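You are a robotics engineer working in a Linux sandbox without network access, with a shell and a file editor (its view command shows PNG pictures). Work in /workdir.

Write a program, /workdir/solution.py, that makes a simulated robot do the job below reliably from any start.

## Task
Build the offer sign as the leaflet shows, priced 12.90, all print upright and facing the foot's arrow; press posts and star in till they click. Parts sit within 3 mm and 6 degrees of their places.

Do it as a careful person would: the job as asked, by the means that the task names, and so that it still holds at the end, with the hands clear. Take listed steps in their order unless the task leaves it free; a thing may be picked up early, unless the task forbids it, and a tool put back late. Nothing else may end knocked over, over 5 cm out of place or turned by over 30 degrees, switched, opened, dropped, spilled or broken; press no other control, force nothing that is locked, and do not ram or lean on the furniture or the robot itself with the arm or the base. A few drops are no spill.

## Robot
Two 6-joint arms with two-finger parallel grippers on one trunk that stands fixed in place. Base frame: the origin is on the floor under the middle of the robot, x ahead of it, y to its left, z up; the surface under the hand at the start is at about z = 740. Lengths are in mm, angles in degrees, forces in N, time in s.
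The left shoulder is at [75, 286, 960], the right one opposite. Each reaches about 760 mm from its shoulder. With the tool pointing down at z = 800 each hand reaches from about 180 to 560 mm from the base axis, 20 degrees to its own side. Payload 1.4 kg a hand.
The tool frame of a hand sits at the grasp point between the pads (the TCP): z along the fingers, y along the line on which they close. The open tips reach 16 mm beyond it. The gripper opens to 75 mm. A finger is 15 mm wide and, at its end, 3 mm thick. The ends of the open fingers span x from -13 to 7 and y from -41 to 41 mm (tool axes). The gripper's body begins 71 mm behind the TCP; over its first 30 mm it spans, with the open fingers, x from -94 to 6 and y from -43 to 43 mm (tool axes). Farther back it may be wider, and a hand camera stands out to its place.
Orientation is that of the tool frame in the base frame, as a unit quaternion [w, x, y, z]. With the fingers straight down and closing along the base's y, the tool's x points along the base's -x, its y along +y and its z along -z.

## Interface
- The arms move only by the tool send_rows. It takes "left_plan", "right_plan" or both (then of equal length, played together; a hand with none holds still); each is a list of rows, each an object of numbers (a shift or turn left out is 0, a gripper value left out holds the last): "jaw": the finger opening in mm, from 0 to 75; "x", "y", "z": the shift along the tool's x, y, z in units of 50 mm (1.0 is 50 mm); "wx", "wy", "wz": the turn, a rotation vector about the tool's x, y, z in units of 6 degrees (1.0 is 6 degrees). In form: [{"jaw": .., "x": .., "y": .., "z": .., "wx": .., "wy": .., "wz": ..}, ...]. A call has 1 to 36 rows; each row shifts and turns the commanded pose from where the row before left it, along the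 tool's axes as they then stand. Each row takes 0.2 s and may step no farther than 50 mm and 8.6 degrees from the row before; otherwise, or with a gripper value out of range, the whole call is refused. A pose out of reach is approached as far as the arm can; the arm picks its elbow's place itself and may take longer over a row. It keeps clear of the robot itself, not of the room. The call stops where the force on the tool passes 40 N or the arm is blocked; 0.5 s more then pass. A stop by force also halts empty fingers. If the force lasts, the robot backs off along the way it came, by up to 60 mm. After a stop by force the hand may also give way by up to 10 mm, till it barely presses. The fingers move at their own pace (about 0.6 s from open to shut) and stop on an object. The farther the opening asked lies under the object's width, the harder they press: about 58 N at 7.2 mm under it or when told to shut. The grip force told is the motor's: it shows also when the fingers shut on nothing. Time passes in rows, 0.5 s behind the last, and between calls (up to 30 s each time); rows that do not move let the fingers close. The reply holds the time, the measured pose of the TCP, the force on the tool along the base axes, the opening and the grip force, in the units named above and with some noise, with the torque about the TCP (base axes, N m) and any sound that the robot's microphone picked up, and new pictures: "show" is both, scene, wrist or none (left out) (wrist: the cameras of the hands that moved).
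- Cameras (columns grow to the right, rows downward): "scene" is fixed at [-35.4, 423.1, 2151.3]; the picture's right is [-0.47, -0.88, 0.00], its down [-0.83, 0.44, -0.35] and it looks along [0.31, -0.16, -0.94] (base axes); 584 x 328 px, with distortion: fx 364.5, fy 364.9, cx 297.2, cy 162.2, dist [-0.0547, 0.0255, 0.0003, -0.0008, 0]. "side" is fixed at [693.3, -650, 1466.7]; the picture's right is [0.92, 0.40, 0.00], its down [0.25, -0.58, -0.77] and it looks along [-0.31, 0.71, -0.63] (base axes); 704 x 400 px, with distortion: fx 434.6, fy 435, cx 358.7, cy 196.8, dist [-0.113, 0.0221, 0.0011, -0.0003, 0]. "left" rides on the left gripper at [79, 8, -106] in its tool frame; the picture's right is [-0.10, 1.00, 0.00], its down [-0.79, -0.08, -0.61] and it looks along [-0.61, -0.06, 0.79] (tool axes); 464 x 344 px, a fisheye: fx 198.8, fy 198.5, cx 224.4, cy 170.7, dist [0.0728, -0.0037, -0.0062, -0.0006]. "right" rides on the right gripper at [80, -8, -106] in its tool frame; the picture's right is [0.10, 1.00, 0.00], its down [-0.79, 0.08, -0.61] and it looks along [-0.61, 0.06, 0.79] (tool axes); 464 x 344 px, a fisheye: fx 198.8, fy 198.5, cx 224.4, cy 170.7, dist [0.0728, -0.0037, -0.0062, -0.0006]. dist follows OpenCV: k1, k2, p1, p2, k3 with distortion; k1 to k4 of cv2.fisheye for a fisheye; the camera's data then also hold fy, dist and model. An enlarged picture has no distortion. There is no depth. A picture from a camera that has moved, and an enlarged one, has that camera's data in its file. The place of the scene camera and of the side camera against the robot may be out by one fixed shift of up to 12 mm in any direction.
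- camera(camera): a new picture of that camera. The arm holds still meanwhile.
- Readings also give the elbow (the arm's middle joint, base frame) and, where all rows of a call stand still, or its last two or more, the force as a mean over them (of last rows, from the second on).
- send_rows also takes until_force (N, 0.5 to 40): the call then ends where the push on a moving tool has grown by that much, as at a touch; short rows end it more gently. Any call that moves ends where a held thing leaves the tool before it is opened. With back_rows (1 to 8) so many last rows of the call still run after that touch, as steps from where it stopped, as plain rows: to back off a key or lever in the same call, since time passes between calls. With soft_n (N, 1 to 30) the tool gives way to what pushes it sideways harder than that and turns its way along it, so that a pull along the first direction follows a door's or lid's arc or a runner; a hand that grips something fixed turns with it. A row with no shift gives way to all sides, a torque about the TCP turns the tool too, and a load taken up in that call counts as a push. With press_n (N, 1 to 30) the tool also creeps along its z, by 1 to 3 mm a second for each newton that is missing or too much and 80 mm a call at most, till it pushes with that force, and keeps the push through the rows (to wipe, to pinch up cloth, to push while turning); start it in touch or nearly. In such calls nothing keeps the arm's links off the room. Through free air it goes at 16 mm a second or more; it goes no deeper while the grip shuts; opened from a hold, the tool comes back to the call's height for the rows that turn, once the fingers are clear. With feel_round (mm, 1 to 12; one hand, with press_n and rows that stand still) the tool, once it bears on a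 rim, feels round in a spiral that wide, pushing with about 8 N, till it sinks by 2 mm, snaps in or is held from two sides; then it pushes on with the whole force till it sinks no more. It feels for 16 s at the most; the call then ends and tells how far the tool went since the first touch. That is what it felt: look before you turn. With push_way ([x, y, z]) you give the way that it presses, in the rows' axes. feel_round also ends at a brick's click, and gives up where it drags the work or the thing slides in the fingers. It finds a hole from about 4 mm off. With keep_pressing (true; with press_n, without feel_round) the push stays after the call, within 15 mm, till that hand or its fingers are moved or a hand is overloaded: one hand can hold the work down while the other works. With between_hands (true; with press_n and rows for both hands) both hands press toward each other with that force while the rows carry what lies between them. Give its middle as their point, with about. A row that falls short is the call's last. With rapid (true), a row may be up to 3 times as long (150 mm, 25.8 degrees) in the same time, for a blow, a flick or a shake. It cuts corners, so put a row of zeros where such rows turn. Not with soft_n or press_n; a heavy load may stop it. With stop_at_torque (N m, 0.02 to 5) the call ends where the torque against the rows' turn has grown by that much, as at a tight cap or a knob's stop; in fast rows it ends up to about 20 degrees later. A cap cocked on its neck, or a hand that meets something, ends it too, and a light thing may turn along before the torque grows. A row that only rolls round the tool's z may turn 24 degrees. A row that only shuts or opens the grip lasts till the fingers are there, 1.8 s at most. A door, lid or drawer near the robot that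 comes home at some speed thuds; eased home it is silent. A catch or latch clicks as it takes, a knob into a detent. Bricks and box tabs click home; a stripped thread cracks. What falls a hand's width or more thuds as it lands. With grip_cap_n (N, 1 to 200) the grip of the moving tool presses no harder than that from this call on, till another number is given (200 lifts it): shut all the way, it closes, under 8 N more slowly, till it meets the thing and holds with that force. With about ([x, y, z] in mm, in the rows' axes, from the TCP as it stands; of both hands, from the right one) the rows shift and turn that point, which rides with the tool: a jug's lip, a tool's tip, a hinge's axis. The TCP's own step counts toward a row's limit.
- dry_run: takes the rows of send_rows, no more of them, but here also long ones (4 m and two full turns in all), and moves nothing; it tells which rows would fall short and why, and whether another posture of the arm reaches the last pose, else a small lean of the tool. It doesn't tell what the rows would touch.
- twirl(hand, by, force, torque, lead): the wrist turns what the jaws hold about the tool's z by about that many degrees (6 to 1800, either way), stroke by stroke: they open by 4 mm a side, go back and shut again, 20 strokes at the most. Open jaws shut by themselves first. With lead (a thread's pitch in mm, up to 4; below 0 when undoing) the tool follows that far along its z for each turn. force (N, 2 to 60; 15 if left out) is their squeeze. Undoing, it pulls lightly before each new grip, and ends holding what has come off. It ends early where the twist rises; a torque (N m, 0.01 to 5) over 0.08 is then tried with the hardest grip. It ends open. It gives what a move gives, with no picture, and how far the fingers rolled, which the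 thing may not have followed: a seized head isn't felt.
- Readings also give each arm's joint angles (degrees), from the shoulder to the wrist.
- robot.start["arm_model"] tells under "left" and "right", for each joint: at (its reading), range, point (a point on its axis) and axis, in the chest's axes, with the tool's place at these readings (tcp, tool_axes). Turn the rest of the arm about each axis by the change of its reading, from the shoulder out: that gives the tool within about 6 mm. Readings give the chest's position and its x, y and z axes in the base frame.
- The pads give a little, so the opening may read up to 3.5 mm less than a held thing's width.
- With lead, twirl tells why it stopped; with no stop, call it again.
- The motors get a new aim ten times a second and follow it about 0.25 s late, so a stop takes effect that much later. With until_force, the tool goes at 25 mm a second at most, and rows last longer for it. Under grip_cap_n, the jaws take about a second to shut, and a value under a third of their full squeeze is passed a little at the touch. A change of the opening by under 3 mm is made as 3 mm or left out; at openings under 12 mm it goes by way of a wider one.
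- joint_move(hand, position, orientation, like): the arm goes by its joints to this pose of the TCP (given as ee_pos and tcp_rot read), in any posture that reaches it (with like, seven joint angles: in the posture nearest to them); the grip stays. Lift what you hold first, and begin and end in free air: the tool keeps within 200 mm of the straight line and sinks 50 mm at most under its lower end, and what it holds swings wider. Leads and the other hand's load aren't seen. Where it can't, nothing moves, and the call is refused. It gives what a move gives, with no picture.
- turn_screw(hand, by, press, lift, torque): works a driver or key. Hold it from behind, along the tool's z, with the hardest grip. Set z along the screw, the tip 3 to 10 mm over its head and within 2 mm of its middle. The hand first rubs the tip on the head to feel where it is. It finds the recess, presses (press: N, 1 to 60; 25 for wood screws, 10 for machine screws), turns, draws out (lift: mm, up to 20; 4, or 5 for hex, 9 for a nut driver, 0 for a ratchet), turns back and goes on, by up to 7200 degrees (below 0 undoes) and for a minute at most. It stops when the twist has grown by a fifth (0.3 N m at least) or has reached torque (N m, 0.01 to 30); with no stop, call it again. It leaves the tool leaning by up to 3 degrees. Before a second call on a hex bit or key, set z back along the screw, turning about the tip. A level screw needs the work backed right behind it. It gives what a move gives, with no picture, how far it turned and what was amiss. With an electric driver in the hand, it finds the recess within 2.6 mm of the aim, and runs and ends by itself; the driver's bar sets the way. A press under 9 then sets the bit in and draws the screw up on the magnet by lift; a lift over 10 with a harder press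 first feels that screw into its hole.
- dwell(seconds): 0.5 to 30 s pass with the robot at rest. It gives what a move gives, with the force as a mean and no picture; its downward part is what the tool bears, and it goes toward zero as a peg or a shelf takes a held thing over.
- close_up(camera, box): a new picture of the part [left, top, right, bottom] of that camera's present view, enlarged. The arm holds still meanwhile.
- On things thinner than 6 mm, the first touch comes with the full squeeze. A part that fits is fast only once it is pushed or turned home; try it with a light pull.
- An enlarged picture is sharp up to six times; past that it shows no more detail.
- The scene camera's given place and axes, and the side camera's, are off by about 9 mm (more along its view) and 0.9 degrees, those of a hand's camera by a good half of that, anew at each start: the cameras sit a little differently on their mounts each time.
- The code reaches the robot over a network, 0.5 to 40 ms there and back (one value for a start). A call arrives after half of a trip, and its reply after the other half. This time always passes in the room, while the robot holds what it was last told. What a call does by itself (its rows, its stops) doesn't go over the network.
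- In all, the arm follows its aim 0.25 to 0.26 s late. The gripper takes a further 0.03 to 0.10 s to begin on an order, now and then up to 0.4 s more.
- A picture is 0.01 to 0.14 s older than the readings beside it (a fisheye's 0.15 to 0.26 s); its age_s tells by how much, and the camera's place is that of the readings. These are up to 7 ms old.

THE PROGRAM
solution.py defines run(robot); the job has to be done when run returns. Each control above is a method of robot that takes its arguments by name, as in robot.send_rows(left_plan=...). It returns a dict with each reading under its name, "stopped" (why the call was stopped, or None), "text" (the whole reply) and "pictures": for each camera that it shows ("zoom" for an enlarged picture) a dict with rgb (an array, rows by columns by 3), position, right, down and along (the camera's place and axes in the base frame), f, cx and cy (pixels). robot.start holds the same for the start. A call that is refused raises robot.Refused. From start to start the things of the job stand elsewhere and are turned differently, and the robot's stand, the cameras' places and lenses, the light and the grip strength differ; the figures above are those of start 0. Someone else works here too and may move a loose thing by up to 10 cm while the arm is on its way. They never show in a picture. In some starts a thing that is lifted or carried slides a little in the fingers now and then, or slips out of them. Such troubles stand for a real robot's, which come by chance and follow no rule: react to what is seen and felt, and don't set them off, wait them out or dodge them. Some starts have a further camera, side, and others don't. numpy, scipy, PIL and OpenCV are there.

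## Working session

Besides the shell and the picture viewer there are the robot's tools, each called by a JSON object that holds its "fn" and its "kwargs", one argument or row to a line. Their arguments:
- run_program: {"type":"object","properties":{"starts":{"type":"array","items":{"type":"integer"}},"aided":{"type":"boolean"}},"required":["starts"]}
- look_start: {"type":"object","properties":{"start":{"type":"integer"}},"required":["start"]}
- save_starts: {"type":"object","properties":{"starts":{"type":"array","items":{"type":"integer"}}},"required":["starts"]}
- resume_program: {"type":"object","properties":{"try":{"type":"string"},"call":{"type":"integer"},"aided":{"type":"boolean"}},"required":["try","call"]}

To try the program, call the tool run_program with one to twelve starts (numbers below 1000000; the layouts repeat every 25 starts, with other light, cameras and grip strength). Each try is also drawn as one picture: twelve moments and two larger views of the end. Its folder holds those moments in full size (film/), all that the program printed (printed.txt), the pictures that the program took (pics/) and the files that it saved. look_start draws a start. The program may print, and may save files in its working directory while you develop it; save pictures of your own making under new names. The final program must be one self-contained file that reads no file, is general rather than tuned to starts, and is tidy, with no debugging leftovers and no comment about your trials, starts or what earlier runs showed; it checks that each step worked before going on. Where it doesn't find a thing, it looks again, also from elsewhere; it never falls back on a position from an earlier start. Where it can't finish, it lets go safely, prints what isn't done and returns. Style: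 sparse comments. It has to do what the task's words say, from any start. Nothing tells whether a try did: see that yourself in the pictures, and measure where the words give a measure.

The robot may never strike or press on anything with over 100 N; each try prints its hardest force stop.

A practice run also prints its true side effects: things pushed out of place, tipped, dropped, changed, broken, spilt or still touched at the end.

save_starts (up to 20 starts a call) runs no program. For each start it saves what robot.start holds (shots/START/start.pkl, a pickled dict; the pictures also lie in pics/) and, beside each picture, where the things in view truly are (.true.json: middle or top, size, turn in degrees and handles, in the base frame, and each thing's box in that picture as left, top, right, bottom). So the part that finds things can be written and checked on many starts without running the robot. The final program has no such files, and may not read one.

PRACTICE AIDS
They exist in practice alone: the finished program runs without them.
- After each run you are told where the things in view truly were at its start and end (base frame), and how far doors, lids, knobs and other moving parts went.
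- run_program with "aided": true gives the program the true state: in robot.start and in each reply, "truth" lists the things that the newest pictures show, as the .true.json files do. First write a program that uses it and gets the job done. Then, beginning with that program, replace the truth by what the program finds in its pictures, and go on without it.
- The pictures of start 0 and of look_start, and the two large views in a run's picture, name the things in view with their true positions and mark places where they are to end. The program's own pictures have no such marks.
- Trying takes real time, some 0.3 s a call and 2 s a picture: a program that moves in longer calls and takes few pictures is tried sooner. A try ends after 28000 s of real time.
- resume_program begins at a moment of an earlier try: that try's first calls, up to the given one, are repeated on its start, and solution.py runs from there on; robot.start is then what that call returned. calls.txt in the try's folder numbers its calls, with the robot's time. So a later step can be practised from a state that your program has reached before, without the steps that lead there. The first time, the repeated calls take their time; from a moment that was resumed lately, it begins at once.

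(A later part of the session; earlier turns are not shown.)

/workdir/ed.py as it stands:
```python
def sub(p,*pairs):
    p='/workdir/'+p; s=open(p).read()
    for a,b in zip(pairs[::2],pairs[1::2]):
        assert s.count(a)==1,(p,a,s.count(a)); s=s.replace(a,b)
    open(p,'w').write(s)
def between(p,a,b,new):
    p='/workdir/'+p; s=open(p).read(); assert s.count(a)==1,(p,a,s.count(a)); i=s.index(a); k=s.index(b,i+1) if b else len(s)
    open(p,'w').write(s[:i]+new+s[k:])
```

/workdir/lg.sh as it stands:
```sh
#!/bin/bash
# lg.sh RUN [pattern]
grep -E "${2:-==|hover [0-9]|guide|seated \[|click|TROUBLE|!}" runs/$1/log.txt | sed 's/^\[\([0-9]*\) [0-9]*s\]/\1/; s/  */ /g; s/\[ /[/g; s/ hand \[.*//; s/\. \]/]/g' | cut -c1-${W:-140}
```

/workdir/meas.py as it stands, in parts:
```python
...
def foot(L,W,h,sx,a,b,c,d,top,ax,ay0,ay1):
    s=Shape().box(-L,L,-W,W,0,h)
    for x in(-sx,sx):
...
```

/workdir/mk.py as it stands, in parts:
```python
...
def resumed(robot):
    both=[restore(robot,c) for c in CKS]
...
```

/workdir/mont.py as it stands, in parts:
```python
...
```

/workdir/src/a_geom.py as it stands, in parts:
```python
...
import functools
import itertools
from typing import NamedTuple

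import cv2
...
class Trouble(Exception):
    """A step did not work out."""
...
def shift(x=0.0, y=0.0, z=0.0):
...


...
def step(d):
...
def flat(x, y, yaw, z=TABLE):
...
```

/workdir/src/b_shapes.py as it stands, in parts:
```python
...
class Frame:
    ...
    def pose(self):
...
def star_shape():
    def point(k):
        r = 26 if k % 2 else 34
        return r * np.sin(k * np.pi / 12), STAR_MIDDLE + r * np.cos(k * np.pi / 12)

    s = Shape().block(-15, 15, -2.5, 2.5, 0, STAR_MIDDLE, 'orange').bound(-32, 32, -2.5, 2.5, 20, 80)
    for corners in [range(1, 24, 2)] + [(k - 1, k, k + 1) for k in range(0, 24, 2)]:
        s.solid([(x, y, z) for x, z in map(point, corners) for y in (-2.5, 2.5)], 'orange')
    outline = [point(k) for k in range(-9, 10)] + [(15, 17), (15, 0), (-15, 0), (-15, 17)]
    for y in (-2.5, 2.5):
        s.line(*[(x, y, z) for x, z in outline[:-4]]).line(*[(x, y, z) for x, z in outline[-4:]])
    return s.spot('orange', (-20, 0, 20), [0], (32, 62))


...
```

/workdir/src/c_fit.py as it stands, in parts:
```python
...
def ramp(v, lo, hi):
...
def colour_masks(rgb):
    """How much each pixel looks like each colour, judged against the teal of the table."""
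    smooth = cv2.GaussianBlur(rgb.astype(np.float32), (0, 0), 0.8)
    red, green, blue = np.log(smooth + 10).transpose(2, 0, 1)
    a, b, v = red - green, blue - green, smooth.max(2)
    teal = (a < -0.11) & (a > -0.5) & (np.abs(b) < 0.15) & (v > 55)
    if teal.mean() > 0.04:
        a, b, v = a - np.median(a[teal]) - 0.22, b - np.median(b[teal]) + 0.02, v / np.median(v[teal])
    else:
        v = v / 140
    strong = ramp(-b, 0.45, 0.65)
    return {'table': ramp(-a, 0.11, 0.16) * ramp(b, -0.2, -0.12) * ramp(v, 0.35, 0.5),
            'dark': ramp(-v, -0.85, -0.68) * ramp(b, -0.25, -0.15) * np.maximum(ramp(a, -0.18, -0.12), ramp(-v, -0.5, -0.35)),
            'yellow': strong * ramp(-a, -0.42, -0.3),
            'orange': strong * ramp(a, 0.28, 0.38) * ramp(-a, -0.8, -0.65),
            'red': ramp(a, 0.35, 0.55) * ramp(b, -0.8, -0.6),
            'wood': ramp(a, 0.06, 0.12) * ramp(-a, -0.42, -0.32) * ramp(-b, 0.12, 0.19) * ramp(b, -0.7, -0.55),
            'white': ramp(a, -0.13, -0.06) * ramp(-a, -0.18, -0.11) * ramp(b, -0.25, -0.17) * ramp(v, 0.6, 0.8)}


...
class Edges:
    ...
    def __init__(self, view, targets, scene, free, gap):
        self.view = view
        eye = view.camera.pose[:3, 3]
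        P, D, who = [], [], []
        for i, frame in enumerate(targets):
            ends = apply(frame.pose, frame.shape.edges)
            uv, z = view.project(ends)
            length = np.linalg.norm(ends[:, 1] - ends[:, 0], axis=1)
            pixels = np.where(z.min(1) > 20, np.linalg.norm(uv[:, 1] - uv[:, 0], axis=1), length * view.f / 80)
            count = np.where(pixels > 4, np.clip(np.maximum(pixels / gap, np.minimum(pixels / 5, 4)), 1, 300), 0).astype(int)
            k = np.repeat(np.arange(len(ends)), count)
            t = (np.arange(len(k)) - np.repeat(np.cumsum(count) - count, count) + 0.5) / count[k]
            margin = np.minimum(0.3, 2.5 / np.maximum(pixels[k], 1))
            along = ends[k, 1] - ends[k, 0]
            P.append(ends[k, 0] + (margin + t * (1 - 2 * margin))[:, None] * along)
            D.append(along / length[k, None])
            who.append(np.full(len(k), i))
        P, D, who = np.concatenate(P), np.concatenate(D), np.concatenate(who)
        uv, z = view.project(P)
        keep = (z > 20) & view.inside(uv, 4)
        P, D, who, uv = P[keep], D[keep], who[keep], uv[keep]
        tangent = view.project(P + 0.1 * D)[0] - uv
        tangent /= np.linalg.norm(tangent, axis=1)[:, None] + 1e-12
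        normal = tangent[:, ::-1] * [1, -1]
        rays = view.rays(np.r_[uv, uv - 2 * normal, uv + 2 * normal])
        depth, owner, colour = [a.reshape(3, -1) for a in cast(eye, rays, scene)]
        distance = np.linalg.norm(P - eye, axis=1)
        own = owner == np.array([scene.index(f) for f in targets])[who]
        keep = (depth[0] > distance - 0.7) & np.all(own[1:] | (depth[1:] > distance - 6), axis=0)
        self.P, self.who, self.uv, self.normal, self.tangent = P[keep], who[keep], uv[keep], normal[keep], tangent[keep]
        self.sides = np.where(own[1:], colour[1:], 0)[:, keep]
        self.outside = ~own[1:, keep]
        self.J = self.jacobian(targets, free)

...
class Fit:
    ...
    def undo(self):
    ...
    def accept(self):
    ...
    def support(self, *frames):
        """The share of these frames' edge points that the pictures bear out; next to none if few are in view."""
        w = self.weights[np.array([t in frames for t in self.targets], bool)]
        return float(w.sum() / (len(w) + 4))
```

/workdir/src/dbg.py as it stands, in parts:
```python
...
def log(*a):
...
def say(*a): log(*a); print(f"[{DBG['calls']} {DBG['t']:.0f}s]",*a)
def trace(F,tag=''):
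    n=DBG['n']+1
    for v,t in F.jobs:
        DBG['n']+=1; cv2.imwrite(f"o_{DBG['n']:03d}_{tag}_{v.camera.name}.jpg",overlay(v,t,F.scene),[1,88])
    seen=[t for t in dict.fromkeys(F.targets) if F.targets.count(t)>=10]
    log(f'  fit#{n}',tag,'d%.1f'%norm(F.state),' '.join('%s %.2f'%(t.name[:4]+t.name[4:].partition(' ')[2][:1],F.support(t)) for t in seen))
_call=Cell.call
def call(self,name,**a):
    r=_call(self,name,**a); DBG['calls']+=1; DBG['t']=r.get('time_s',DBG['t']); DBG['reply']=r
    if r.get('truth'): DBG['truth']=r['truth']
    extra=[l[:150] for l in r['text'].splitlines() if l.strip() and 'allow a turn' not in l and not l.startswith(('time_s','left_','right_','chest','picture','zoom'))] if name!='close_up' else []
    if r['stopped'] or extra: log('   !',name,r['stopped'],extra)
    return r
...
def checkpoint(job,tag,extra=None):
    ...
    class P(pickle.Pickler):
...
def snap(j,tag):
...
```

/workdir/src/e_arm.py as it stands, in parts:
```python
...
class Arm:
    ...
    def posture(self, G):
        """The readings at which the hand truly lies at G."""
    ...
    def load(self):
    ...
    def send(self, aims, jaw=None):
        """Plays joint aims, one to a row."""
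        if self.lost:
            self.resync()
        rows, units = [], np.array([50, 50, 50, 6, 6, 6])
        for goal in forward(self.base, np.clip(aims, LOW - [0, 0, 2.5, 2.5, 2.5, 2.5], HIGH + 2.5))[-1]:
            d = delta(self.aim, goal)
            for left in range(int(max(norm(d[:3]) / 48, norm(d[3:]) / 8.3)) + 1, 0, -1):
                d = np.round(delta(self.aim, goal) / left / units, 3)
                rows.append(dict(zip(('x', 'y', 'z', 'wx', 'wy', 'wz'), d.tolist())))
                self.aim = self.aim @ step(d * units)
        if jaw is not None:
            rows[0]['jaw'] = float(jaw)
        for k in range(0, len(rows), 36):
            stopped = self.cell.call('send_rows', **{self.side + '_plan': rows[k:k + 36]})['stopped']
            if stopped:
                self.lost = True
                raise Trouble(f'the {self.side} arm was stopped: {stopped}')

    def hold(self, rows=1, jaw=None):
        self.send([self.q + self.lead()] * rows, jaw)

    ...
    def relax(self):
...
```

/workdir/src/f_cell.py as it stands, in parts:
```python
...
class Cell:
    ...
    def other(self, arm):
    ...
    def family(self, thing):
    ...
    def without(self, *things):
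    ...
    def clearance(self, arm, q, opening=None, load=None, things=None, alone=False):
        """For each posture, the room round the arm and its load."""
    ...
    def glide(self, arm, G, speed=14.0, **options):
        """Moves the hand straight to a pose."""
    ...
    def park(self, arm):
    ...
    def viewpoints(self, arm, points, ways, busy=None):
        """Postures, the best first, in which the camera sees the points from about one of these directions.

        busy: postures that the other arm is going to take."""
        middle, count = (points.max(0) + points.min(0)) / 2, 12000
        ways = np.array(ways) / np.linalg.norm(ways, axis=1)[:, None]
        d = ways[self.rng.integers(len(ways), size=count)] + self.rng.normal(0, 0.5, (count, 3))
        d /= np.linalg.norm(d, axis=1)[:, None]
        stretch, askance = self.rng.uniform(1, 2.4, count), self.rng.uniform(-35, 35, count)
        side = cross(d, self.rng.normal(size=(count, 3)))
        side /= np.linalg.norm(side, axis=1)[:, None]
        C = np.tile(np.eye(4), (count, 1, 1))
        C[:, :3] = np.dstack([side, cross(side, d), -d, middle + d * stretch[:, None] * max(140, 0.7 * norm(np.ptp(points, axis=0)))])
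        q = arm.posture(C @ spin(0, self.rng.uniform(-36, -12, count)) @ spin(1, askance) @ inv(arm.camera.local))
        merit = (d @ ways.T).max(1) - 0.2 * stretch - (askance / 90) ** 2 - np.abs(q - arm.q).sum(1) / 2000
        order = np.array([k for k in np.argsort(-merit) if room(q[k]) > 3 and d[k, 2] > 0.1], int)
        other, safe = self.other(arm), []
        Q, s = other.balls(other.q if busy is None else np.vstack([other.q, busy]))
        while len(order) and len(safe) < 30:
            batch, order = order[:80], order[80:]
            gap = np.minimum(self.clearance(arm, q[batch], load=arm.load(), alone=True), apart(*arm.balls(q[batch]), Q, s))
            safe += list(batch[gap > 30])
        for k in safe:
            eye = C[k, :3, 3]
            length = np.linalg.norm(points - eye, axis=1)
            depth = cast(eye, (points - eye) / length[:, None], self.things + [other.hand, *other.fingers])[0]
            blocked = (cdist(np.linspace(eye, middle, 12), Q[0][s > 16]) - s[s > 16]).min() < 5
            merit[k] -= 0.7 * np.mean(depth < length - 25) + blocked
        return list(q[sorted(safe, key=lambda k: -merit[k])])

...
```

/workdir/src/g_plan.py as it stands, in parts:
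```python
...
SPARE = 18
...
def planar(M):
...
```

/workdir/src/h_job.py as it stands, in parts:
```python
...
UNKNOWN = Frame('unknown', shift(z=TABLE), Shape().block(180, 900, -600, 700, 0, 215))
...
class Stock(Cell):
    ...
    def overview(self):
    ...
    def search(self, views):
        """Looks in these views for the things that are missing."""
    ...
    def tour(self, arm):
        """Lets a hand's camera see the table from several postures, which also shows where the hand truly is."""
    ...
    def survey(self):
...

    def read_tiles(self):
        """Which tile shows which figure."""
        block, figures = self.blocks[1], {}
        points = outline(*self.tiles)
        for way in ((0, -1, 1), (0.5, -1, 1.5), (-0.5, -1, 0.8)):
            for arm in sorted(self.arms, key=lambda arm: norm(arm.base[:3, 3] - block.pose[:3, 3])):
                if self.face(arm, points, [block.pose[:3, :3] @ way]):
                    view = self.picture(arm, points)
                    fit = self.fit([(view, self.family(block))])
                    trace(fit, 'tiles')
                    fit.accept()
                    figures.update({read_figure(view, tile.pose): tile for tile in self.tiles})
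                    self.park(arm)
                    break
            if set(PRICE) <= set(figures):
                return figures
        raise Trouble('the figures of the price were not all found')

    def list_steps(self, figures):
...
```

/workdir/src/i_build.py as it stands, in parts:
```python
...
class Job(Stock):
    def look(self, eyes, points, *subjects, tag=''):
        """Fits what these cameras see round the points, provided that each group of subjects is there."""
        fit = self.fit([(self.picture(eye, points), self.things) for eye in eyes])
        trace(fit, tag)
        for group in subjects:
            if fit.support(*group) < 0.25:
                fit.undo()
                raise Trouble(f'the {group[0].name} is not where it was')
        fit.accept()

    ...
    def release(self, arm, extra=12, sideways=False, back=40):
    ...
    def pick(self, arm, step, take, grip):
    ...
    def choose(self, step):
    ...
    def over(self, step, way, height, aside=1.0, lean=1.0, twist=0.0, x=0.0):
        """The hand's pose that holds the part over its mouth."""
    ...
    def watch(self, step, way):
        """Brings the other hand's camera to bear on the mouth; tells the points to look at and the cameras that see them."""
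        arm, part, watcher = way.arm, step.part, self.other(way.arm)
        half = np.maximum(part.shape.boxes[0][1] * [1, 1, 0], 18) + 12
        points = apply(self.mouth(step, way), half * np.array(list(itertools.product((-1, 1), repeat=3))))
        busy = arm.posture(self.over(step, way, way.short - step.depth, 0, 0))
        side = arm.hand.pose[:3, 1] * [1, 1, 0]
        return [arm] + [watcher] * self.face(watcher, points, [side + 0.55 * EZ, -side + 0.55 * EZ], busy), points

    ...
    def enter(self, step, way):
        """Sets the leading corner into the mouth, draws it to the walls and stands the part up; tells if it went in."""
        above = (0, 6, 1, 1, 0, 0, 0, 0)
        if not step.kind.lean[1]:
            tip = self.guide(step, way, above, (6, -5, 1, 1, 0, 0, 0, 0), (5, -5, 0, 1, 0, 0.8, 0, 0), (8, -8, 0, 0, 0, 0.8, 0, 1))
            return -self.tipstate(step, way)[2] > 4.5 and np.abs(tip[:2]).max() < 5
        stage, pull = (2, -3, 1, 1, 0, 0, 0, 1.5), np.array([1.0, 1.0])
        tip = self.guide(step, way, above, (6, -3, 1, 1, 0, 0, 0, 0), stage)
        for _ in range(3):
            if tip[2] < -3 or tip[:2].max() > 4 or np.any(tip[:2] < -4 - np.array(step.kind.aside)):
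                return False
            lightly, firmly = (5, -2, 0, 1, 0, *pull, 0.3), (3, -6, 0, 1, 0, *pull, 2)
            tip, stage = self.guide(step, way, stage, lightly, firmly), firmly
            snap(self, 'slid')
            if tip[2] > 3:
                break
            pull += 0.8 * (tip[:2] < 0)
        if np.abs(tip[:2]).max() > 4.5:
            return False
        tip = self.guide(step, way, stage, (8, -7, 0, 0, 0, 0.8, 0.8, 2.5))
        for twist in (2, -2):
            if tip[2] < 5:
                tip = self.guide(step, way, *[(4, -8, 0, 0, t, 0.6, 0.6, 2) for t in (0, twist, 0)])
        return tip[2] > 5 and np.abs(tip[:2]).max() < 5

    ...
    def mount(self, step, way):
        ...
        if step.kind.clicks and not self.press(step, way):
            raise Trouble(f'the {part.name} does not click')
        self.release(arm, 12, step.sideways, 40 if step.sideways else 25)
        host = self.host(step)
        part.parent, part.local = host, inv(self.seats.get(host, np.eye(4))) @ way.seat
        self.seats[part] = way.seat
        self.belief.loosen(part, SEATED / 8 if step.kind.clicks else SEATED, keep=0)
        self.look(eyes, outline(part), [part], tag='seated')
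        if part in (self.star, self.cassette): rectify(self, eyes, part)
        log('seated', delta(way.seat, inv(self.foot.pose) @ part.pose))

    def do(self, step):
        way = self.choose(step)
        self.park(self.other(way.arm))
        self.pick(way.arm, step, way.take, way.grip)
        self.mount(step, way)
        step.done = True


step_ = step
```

```bash
cd /workdir && ./lg.sh 028_start2 | head -90; python3 mont.py v/m.png 2 0.75 runs/028_start2/rect_star.png runs/029_start0/rect_star.png; ./lg.sh 029_start0 "==|guide -8|guide -7|click|seated \["
```

```text
271 == tile right m23 x0 z58 yaw-0 p0 r0 s0 [-1. 1.]
302 hover 20 miss 0.6 seen [0.6 1.5 0.7] at [-1.5 -0.9 -19.8]
311 hover 6 miss 0.9 seen [0.5 -0. 0.4] at [-2.3 -3. -6.7]
312 guide -3 1 1 0 0 0 1.5 [-4.6 -3.9 -0.1] [-12.4 -3.4 0.1]
313 guide -6 0 1 0 1 1 2 [-0.7 0.8 2] [-11.9 -3.5 0.1]
315 guide -6 0 1 0 1.8 1 2 [0.8 -0.6 5.4] [-12.2 -2.9 -0.2]
317 guide -7 0 0 0 0.8 0.8 2.5 [1.6 -0.3 11.9] [0.4 0.4 0.2]
318 guide -16 0 0 0 0 0 3 [-1.6 0.4 12.9] [-0.1 -0.4 0]
324 seated [-0.3 -0.2 -0.3 1.8 -0.3 -0.4]
324 == tile right m22 x-7 z58 yaw-0 p25 r3 s0 [1. 1.]
351 hover 20 miss 0.9 seen [-0.9 0.1 1.8] at [-3.5 -3.3 -17.5]
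360 hover 6 miss 1.4 seen [-0.4 -0.4 -0] at [-2.8 -2.2 -4.3]
361 guide -3 1 1 0 0 0 1.5 [-1.9 -1.5 0.7] [-12.1 2.6 0.2]
362 guide -6 0 1 0 1 1 2 [0.1 -0.2 5.2] [-12.2 3.1 -0]
364 guide -7 0 0 0 0.8 0.8 2.5 [1.5 1.2 11.6] [0.2 -0.2 0.3]
365 guide -16 0 0 0 0 0 3 [0.6 -2.6 11.8] [-0.4 -0.1 -0.2]
371 seated [0.8 -0. -1.4 0.2 0.4 0.3]
371 == tile right m25 x0 z59 yaw-0 p12 r0 s0 [1. 1.]
390 ! send_rows None ['right hand out of reach, approached as far as the arm can: row 2 (row 2: the arm would meet the other arm; short by 7
391 ! send_rows None ['right hand out of reach, approached as far as the arm can: row 1 (row 1: the arm would meet the other arm; short by 3
406 hover 20 miss 4.5 seen [-0.3 -0.4 1.5] at [-6.6 -0.5 -19.1]
415 hover 20 miss 3.4 seen [-0.3 -1.3 -0] at [-3. -2.8 -25.6]
424 hover 6 miss 5.5 seen [-0.1 0.1 0.7] at [-5.4 0.1 -12]
433 hover 6 miss 7.1 seen [-0.3 -1. 0.4] at [-0.1 -4.4 -16.5]
442 hover 6 miss 5.7 seen [0.7 0.6 0.3] at [-1.4 -2.2 -15.7]
443 guide -3 1 1 0 0 0 1.5 [-6. -4.6 -2.2] [-13.3 2.6 -0.4]
444 guide -6 0 1 0 1 1 2 [0.7 0.4 -2.9] [-12.6 1.7 -0.4]
446 guide -6 0 1 0 1 1 2 [1.5 2.2 -2.7] [-12.4 1.9 0.2]
448 guide -6 0 1 0 1 1 2 [0.6 0.4 -3.2] [-12.6 1.8 -0.5]
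450 guide -7 0 0 0 0.8 0.8 2.5 [0.5 0.4 -4.9] [-1.1 -1.6 -0.5]
451 guide -8 0 0 0 0.6 0.6 2 [0.6 0.1 -4.5] [-0.8 -1.3 -0]
452 guide -8 0 0 0 0.6 0.6 2 [1.1 0.8 -4.9] [-0.7 -1.3 -0.3]
470 hover 20 miss 10.4 seen [-1.4 2. 3.1] at [-0.7 -2.4 -33.2]
479 hover 6 miss 9.0 seen [-0. 0. 0.4] at [0.5 -3.5 -19.4]
488 hover 6 miss 11.2 seen [0.5 0.8 0.3] at [1.6 -4.7 -22.2]
497 hover 6 miss 10.6 seen [0. 0.5 0.3] at [1.2 -5.1 -20.9]
498 guide -3 1 1 0 0 0 1.5 [-5.4 -3.5 -1.9] [-12.6 2.4 -0.4]
499 guide -6 0 1 0 1 1 2 [1.8 2. 2.3] [-12.2 1.6 -0.2]
501 guide -6 0 1 0 1 1 2 [1.3 1. 3.2] [-12.4 1.8 -0.1]
503 guide -7 0 0 0 0.8 0.8 2.5 [-0.3 0. 4] [0.1 -1.2 -0.3]
504 guide -8 0 0 0 0.6 0.6 2 [-0.7 0.3 4.1] [-0.3 -0.7 0.3]
505 guide -8 0 0 0 0.6 0.6 2 [0.4 -0.2 5.2] [-0.3 -0.9 -0.1]
506 guide -16 0 0 0 0 0 3 [-1.3 -2.6 9.8] [-0.9 -0.8 -0.3]
512 seated [-0.9 -1.2 -1.4 1. 0.4 0.3]
512 == tile right m25 x0 z59 yaw-0 p12 r0 s0 [-1. 1.]
541 hover 20 miss 1.2 seen [1.4 0.1 0.9] at [-1.9 -2.6 -17.4]
545 hover 6 miss 0.7 seen [0.2 -0.2 0.7] at [-2.2 -3.3 -5.9]
546 guide -3 1 1 0 0 0 1.5 [-3.7 -2. 1.4] [-11.9 -3.4 0.2]
547 guide -6 0 1 0 1 1 2 [0.4 -1.2 4.9] [-12.3 -3.2 0]
549 guide -7 0 0 0 0.8 0.8 2.5 [2.1 -0.8 12.1] [-0.3 0.3 -0.3]
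550 guide -16 0 0 0 0 0 3 [-0.2 -1.3 12] [-0.4 -0.1 0.4]
556 seated [-0.2 -0.1 -0.2 0.1 0.1 -0.1]
556 == header slat left m27 x0 z32 yaw180 p20 r0 s0 [1. 0.]
583 hover 6 miss 0.6 seen [-0.8 0.2 0.6] at [-2.7 0.7 -5.7]
584 guide -8 0 0 0 0.8 0 1 [0. -1.3 9.3] [-0.4 -0.3 -0.2]
585 guide -45 0 0 0 0 0 3 [-0.6 -1.9 44.3] [-0.3 0.4 0.3]
591 seated [-0. -1.4 0.7 -0.7 0.1 0.2]
591 == top rail right m23 x0 z12 yaw180 p30 r0 s0 [0. 0.]
615 hover 6 miss 0.5 seen [-0.1 -0.2 0.4] at [-0.4 -0.4 -5.6]
616 guide -8 0 0 0 0.8 0 1 [0.3 1.8 6.6] [0.9 0.5 -0.3]
617 guide -12 0 0 0 0 0 3 [0.4 2. 11.3] [0.6 0. -0.2]
623 seated [-0.3 0.9 0.2 0.3 -0.1 -0.1]
623 == star left m27 x0 z52 yaw180 p20 r0 s0 [1. 1.]
657 hover 6 miss 1.7 seen [0.1 0.1 0.4] at [-5. -3.6 -6.8]
658 guide -3 1 1 0 0 0 1.5 [-4.2 -1.6 0.1] [-12.4 5.4 -0.1]
659 guide -6 0 1 0 1 1 2 [1.5 -1.8 5] [-12.5 5.2 0.1]
661 guide -7 0 0 0 0.8 0.8 2.5 [2. -0.1 9.5] [0.4 -0.3 0.1]
662 guide -12 0 0 0 0 0 3 [0.1 0.2 9.5] [-0.3 0.3 0.1]
666 ! send_rows None ['heard: snap']
666 click at 20
673 seated [0.5 -0.8 0.2 0.1 0.2 -0.2]
257 == tile right m24 x7 z58 yaw180 p25 r0 s0 [-1. 1.]
294 guide -7 0 0 0 0.8 0.8 2.5 [0.5 1.2 12.8] [0.2 -0.5 -0.2]
301 seated [-1. 0.1 -2. 0.1 -0.3 0.4]
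301 == tile right m25 x-7 z58 yaw180 p0 r0 s0 [1. 1.]
340 guide -7 0 0 0 0.8 0.8 2.5 [1.1 2. 12.6] [0.2 -0.5 0.5]
347 seated [0.1 -0.3 -0.8 -0.4 0.1 -0.5]
347 == tile right m27 x7 z59 yaw180 p12 r0 s0 [1. 1.]
385 guide -7 0 0 0 0.8 0.8 2.5 [1.2 0.5 10.9] [-0.3 -0.3 0.1]
392 seated [-0.6 -0.2 -0.4 0.1 -0.1 -0.3]
392 == tile right m26 x0 z59 yaw180 p12 r0 s0 [-1. 1.]
425 guide -7 0 0 0 0.8 0.8 2.5 [2.3 1.5 11.1] [0.4 0.1 0.1]
432 seated [-0.7 -0.1 -0.1 -0.2 0.1 -0.2]
432 == header slat left m24 x20 z32 yaw-0 p10 r0 s0 [1. 0.]
459 guide -8 0 0 0 0.8 0 1 [0.7 -1. 11.3] [-0.3 -0.6 0.1]
466 seated [0. -0.9 -0.2 -1.4 -0.3 -0.2]
466 == top rail left m23 x0 z12 yaw-0 p30 r0 s0 [0. 0.]
497 guide -8 0 0 0 0.8 0 1 [1. 1.3 7.5] [-0.1 -0.1 -0.1]
504 seated [-0.1 0.2 -0.2 1. 0.2 0.1]
504 == star left m24 x0 z52 yaw-0 p20 r0 s0 [1. -1.]
543 guide -7 0 0 0 0.8 0.8 2.5 [0.4 1.7 9.3] [-0.2 -0.4 -0.3]
548 click at 20[ WARN:0@0.014] global loadsave.cpp:275 findDecoder imread_('runs/029_start0/rect_star.png'): can't open/read file: check file path/integrity
Traceback (most recent call last):
  File "/workdir/mont.py", line 13, in <module>
    mont(sys.argv[4:],sys.argv[1],int(sys.argv[2]),float(sys.argv[3]))
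    ~~~~^^^^^^^^^^^^^^^^^^^^^^^^^^^^^^^^^^^^^^^^^^^^^^^^^^^^^^^^^^^^^^
  File "/workdir/mont.py", line 4, in mont
    if scale!=1: ims=[cv2.resize(i,None,fx=scale,fy=scale,interpolation=cv2.INTER_CUBIC if scale>1 else cv2.INTER_AREA) for i in ims]
                      ~~~~~~~~~~^^^^^^^^^^^^^^^^^^^^^^^^^^^^^^^^^^^^^^^^^^^^^^^^^^^^^^^^^^^^^^^^^^^^^^^^^^^^^^^^^^^^^^^
cv2.error: OpenCV(4.12.0) /io/opencv/modules/imgproc/src/resize.cpp:4208: error: (-215:Assertion failed) !ssize.empty() in function 'resize'
```

View /workdir/v/m.png

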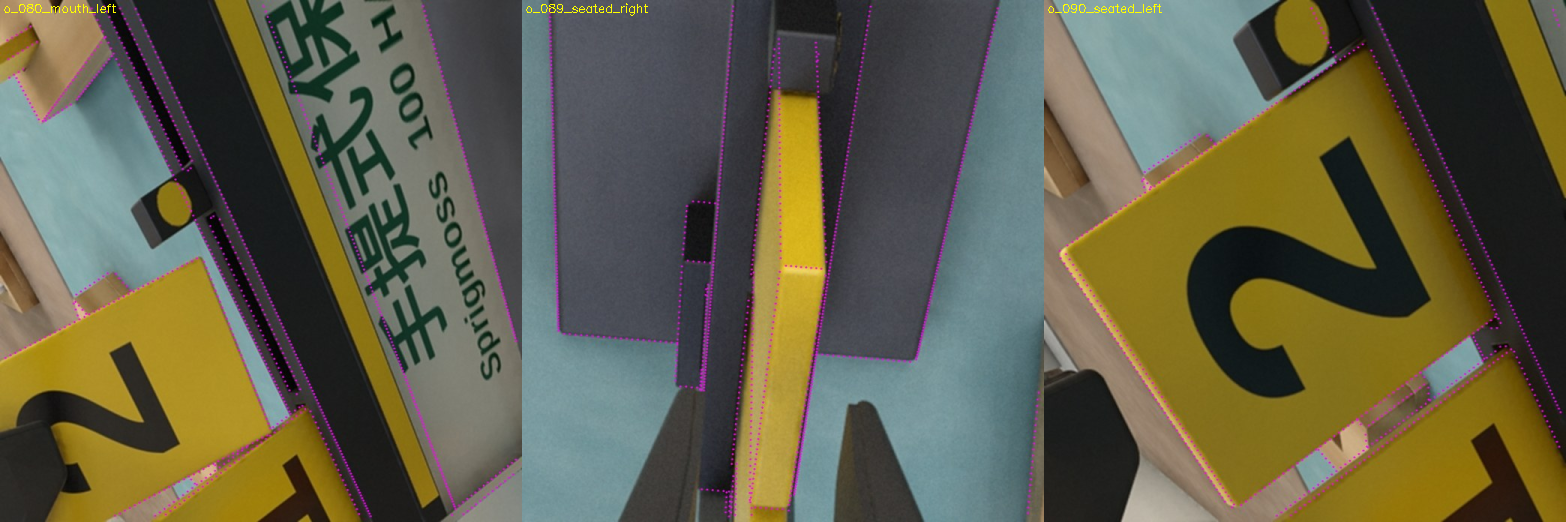

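```bash
cd /workdir && sed -n '/^\[371/,/^\[406/p' runs/028_start2/log.txt | cut -c1-300; grep -n "^39[01]\b\|^ *39[01][ .:]" runs/028_start2/calls.txt | cut -c1-300; ls runs/028_start2/o_0{1,2}* | tr '\n' ' ' | sed 's/runs.028_start2.//g'; cp runs/028_start2/rect_star.png v/m.png
```

```text
[371 603s]   fit#24 seated d3.9 foot 0.89 tile 0.54 post 0.66 pricc 0.47
[371 603s] seated [ 0.8 -0.  -1.4  0.2  0.4  0.3]
[371 603s] == tile right m25 x0 z59 yaw-0 p12 r0 s0 [1. 1.]
[376 617s]   fit#26 near d2.1 tileb 0.83 tile 0.66 tile 0.58 tile 0.46 tile 0.51 postb 0.73 top  0.82
[378 619s]   fit#27 close d1.9 tileb 0.88 tile 0.58 tile 0.43
[379 621s] grasp miss [-0.2  0.2 -0.1 -0.1  0.1  0.2]
[380 622s] shut 4.1 [-0.3 -0.3  0.7 -0.1  0.1  0.2]
[382 626s] lifted 4.1 [-0.1 -2.4  2.4  0.7  0.1 -0. ]
[383 626s]   fit#28 held d2.3 tileb 0.89 tile 0.56
[383 626s] in hand [ 0.3 -0.3 -1.2  0.1  0.6 -0.1]
[389 641s]   fit#29 hover d4.8 foot 0.82 slatb 0.54 tile 0.31 tile 0.70 pricc 0.53 names 0.73 tile 0.34 post 0.49
[390 642s]    ! send_rows None ['right hand out of reach, approached as far as the arm can: row 2 (row 2: the arm would meet the other arm; short by 7.0 mm and 1.0 degrees)']
[391 642s]    ! send_rows None ['right hand out of reach, approached as far as the arm can: row 1 (row 1: the arm would meet the other arm; short by 3.0 mm and 1.0 degrees)']
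[406 655s]   fit#31 mouth d6.2 foot 0.76 tile 0.31 tile 0.69 post 0.08 pricc 0.42 names 0.78
390:390 641.8 s send_rows
391:391 642.5 s send_rows
o_010_slid_left.jpg o_011_slid_left.jpg o_012_seated_right.jpg o_013_seated_left.jpg o_014_near_right.jpg o_015_close_right.jpg o_016_held_right.jpg o_017_hover_right.jpg o_018_hover_left.jpg o_019_mouth_right.jpg o_020_mouth_left.jpg o_021_mouth_right.jpg o_022_mouth_left.jpg o_023_slid_left.jpg o_024_seated_right.jpg o_025_seated_left.jpg o_026_near_right.jpg o_027_close_right.jpg o_028_held_right.jpg o_029_hover_right.jpg 
```

View /workdir/v/m.png

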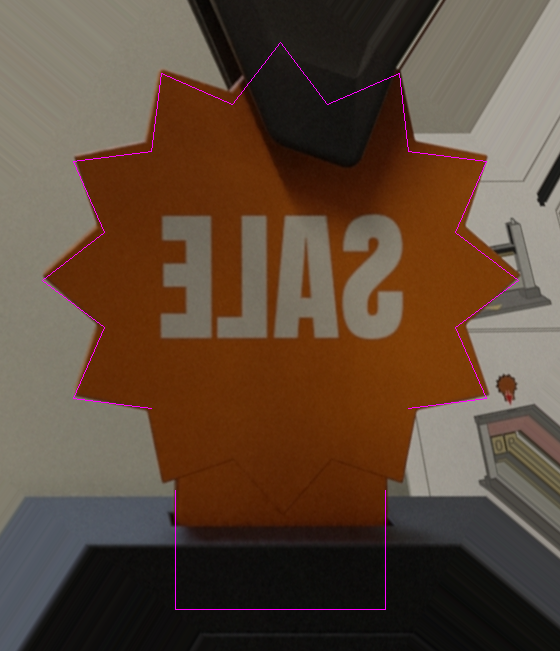

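```bash
cd /workdir && python3 - <<'E'
from ed import *
sub('src/b_shapes.py',"outline = [point(k) for k in range(-9, 10)] +","outline = [point(k) for k in range(-10, 11)] +")
sub('src/c_fit.py',"'orange': strong * ramp(a, 0.28, 0.38) * ramp(-a, -0.8, -0.65),","'orange': strong * ramp(a, 0.28, 0.38) * (1 - ramp(a, 0.65, 0.8) * ramp(b, -0.9, -0.7)),",
"        P, D, who = [], [], []\n","        P, D, who, axis = [], [], [], []\n",
"            who.append(np.full(len(k), i))\n        P, D, who = np.concatenate(P), np.concatenate(D), np.concatenate(who)\n",
"            who.append(np.full(len(k), i))\n            axis.append(np.abs(along @ frame.pose[:3, :3]).argmax(1))\n        P, D, who, axis = map(np.concatenate, (P, D, who, axis))\n",
"P, D, who, uv = P[keep], D[keep], who[keep], uv[keep]","P, D, who, axis, uv = P[keep], D[keep], who[keep], axis[keep], uv[keep]",
"self.outside = ~own[1:, keep]","self.outside, self.axis = ~own[1:, keep], axis[keep]",
"        return float(w.sum() / (len(w) + 4))\n",'''        return float(w.sum() / (len(w) + 4))

    def weakest(self, frame):
        """The same for the frame's edges along each of its axes, the least; a thing slid along one axis still fits that one."""
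        mine, axis = np.array([t is frame for t in self.targets], bool), np.concatenate([e.axis for e in self.sets])
        groups = [self.weights[mine & (axis == k)] for k in range(3)]
        return min([self.support(frame)] + [(w.sum() + 4) / (len(w) + 4) for w in groups])
''')
sub('src/dbg.py',"'%s %.2f'%(t.name[:4]+t.name[4:].partition(' ')[2][:1],F.support(t))","'%s %.0f/%.0f'%(t.name[:4]+t.name[4:].partition(' ')[2][:1],100*F.support(t),100*F.weakest(t))",
"l[:150] for l","l[:250] for l")
between('src/e_arm.py',"            stopped = self.cell.call('send_rows'","    def hold(",'''            reply = self.cell.call('send_rows', **{self.side + '_plan': rows[k:k + 36]})
            short = max(map(float, re.findall(r'short by ([\\d.]+) mm', reply['text'])), default=0)
            self.lost = bool(reply['stopped']) or short > 0
            if reply['stopped'] or short > 15 or 'the other arm' in reply['text']:
                raise Trouble(f"the {self.side} arm was stopped: {reply['stopped'] or 'out of reach'}")

''')
sub('src/a_geom.py',"import itertools\n","import itertools\nimport re\n")
sub('src/f_cell.py',"            safe += list(batch[gap > 30])\n","            merit[batch] -= np.maximum(60 - gap, 0) / 100\n            safe += list(batch[gap > 32])\n")
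sub('src/i_build.py',"        busy = arm.posture(self.over(step, way, way.short - step.depth, 0, 0))\n","        busy = arm.posture(np.array([self.over(step, way, way.short - step.depth, 0, 0), self.over(step, way, 0)]))\n")
sub('src/h_job.py',"    def read_tiles(self):",'''    def take_stock(self):
        """Looks the table over, and searches anew for whatever has been moved."""
        views = self.overview()
        fit = self.fit([(view, self.things) for view in views], tries=0)
        trace(fit, 'stock')
        moved = [t for t in self.things if t.parent is None and fit.weakest(t) < 0.3]
        if not moved:
            return fit.accept()
        fit.undo()
        before = {t: planar(t.pose) for t in moved}
        self.missing = [part for thing in moved for part in self.family(thing)]
        self.things = self.without(*self.missing) + [UNKNOWN]
        try:
            self.search(views)
            for arm in self.arms:
                if self.missing and not arm.held:
                    self.tour(arm)
        finally:
            log('stock', [(t.name, t in self.missing, planar(t.pose) - p) for t, p in before.items()])
            self.things, self.missing = self.without(UNKNOWN) + self.missing, []

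    def read_tiles(self):''')
between('src/i_build.py',"    def do(self, step):","step_ = step",'''    def do(self, step):
        if not any(arm.held is step.part for arm in self.arms):
            step.way = self.choose(step)
            self.park(self.other(step.way.arm))
            self.pick(step.way.arm, step, step.way.take, step.way.grip)
        self.mount(step, step.way)
        step.done = True

    def retreat(self, arm):
        """Takes a hand, with the part that it may hold, out of whatever it is at."""
        arm.relax()
        if arm.held is self.foot:
            self.release(arm, SPARE)
            self.foot.local = flat(*planar(self.foot.pose))
        elif arm.held and arm.opening < 2:
            raise Dropped(f'the {arm.held.name} was dropped')
        elif not arm.held and self.clearance(arm, arm.q)[0] < 10:
            arm.hold(3, jaw=min(arm.opening + 12, 75))
        for _ in range(8):
            if self.clearance(arm, arm.q, load=arm.load(), alone=True)[0] < 15:
                self.glide(arm, shift(z=25) @ arm.hand.pose, 8, free=False)

    def persist(self, action, *arguments):
        for left in range(4, -1, -1):
            try:
                return action(*arguments)
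            except (Trouble, self.robot.Refused) as trouble:
                say('TROUBLE', trouble)
                if not left:
                    raise
            for arm in self.arms:
                self.retreat(arm)
            self.take_stock()


class Dropped(Exception):
    pass


''')
sub('src/i_build.py',"            if fit.support(*group) < 0.25:","            if fit.support(*group) < 0.25 or fit.weakest(group[0]) < 0.12:",
"        if part in (self.star, self.cassette): rectify","        if part in (self.cassette,): rectify",
"            snap(self, 'slid')\n","")
E
cat > ex/e6.py <<'E'
def run(robot):
    try:
        if 'CKS' in globals():
            j,e=resumed(robot); j.figures=e['figs']
            for st in j.steps: st.done=st.part in j.seats
        else:
            j=Job(robot); j.survey(); j.figures=j.persist(j.read_tiles); j.list_steps(j.figures); checkpoint(j,'survey',dict(figs=j.figures))
        if not j.seats and not getattr(j,'placed',0): j.take_stock(); j.persist(j.place_foot); j.placed=1
        for k,st in enumerate(j.steps):
            if not st.done: checkpoint(j,'step%d'%k,dict(figs=j.figures)); j.persist(j.do,st)
        say('DONE')
    except Trouble as e: say('GAVE UP',e)
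    except Exception: say(traceback.format_exc()[-400:])
E
python3 mk.py src/dbg.py ex/e6.py
```

```text
(no output)
```

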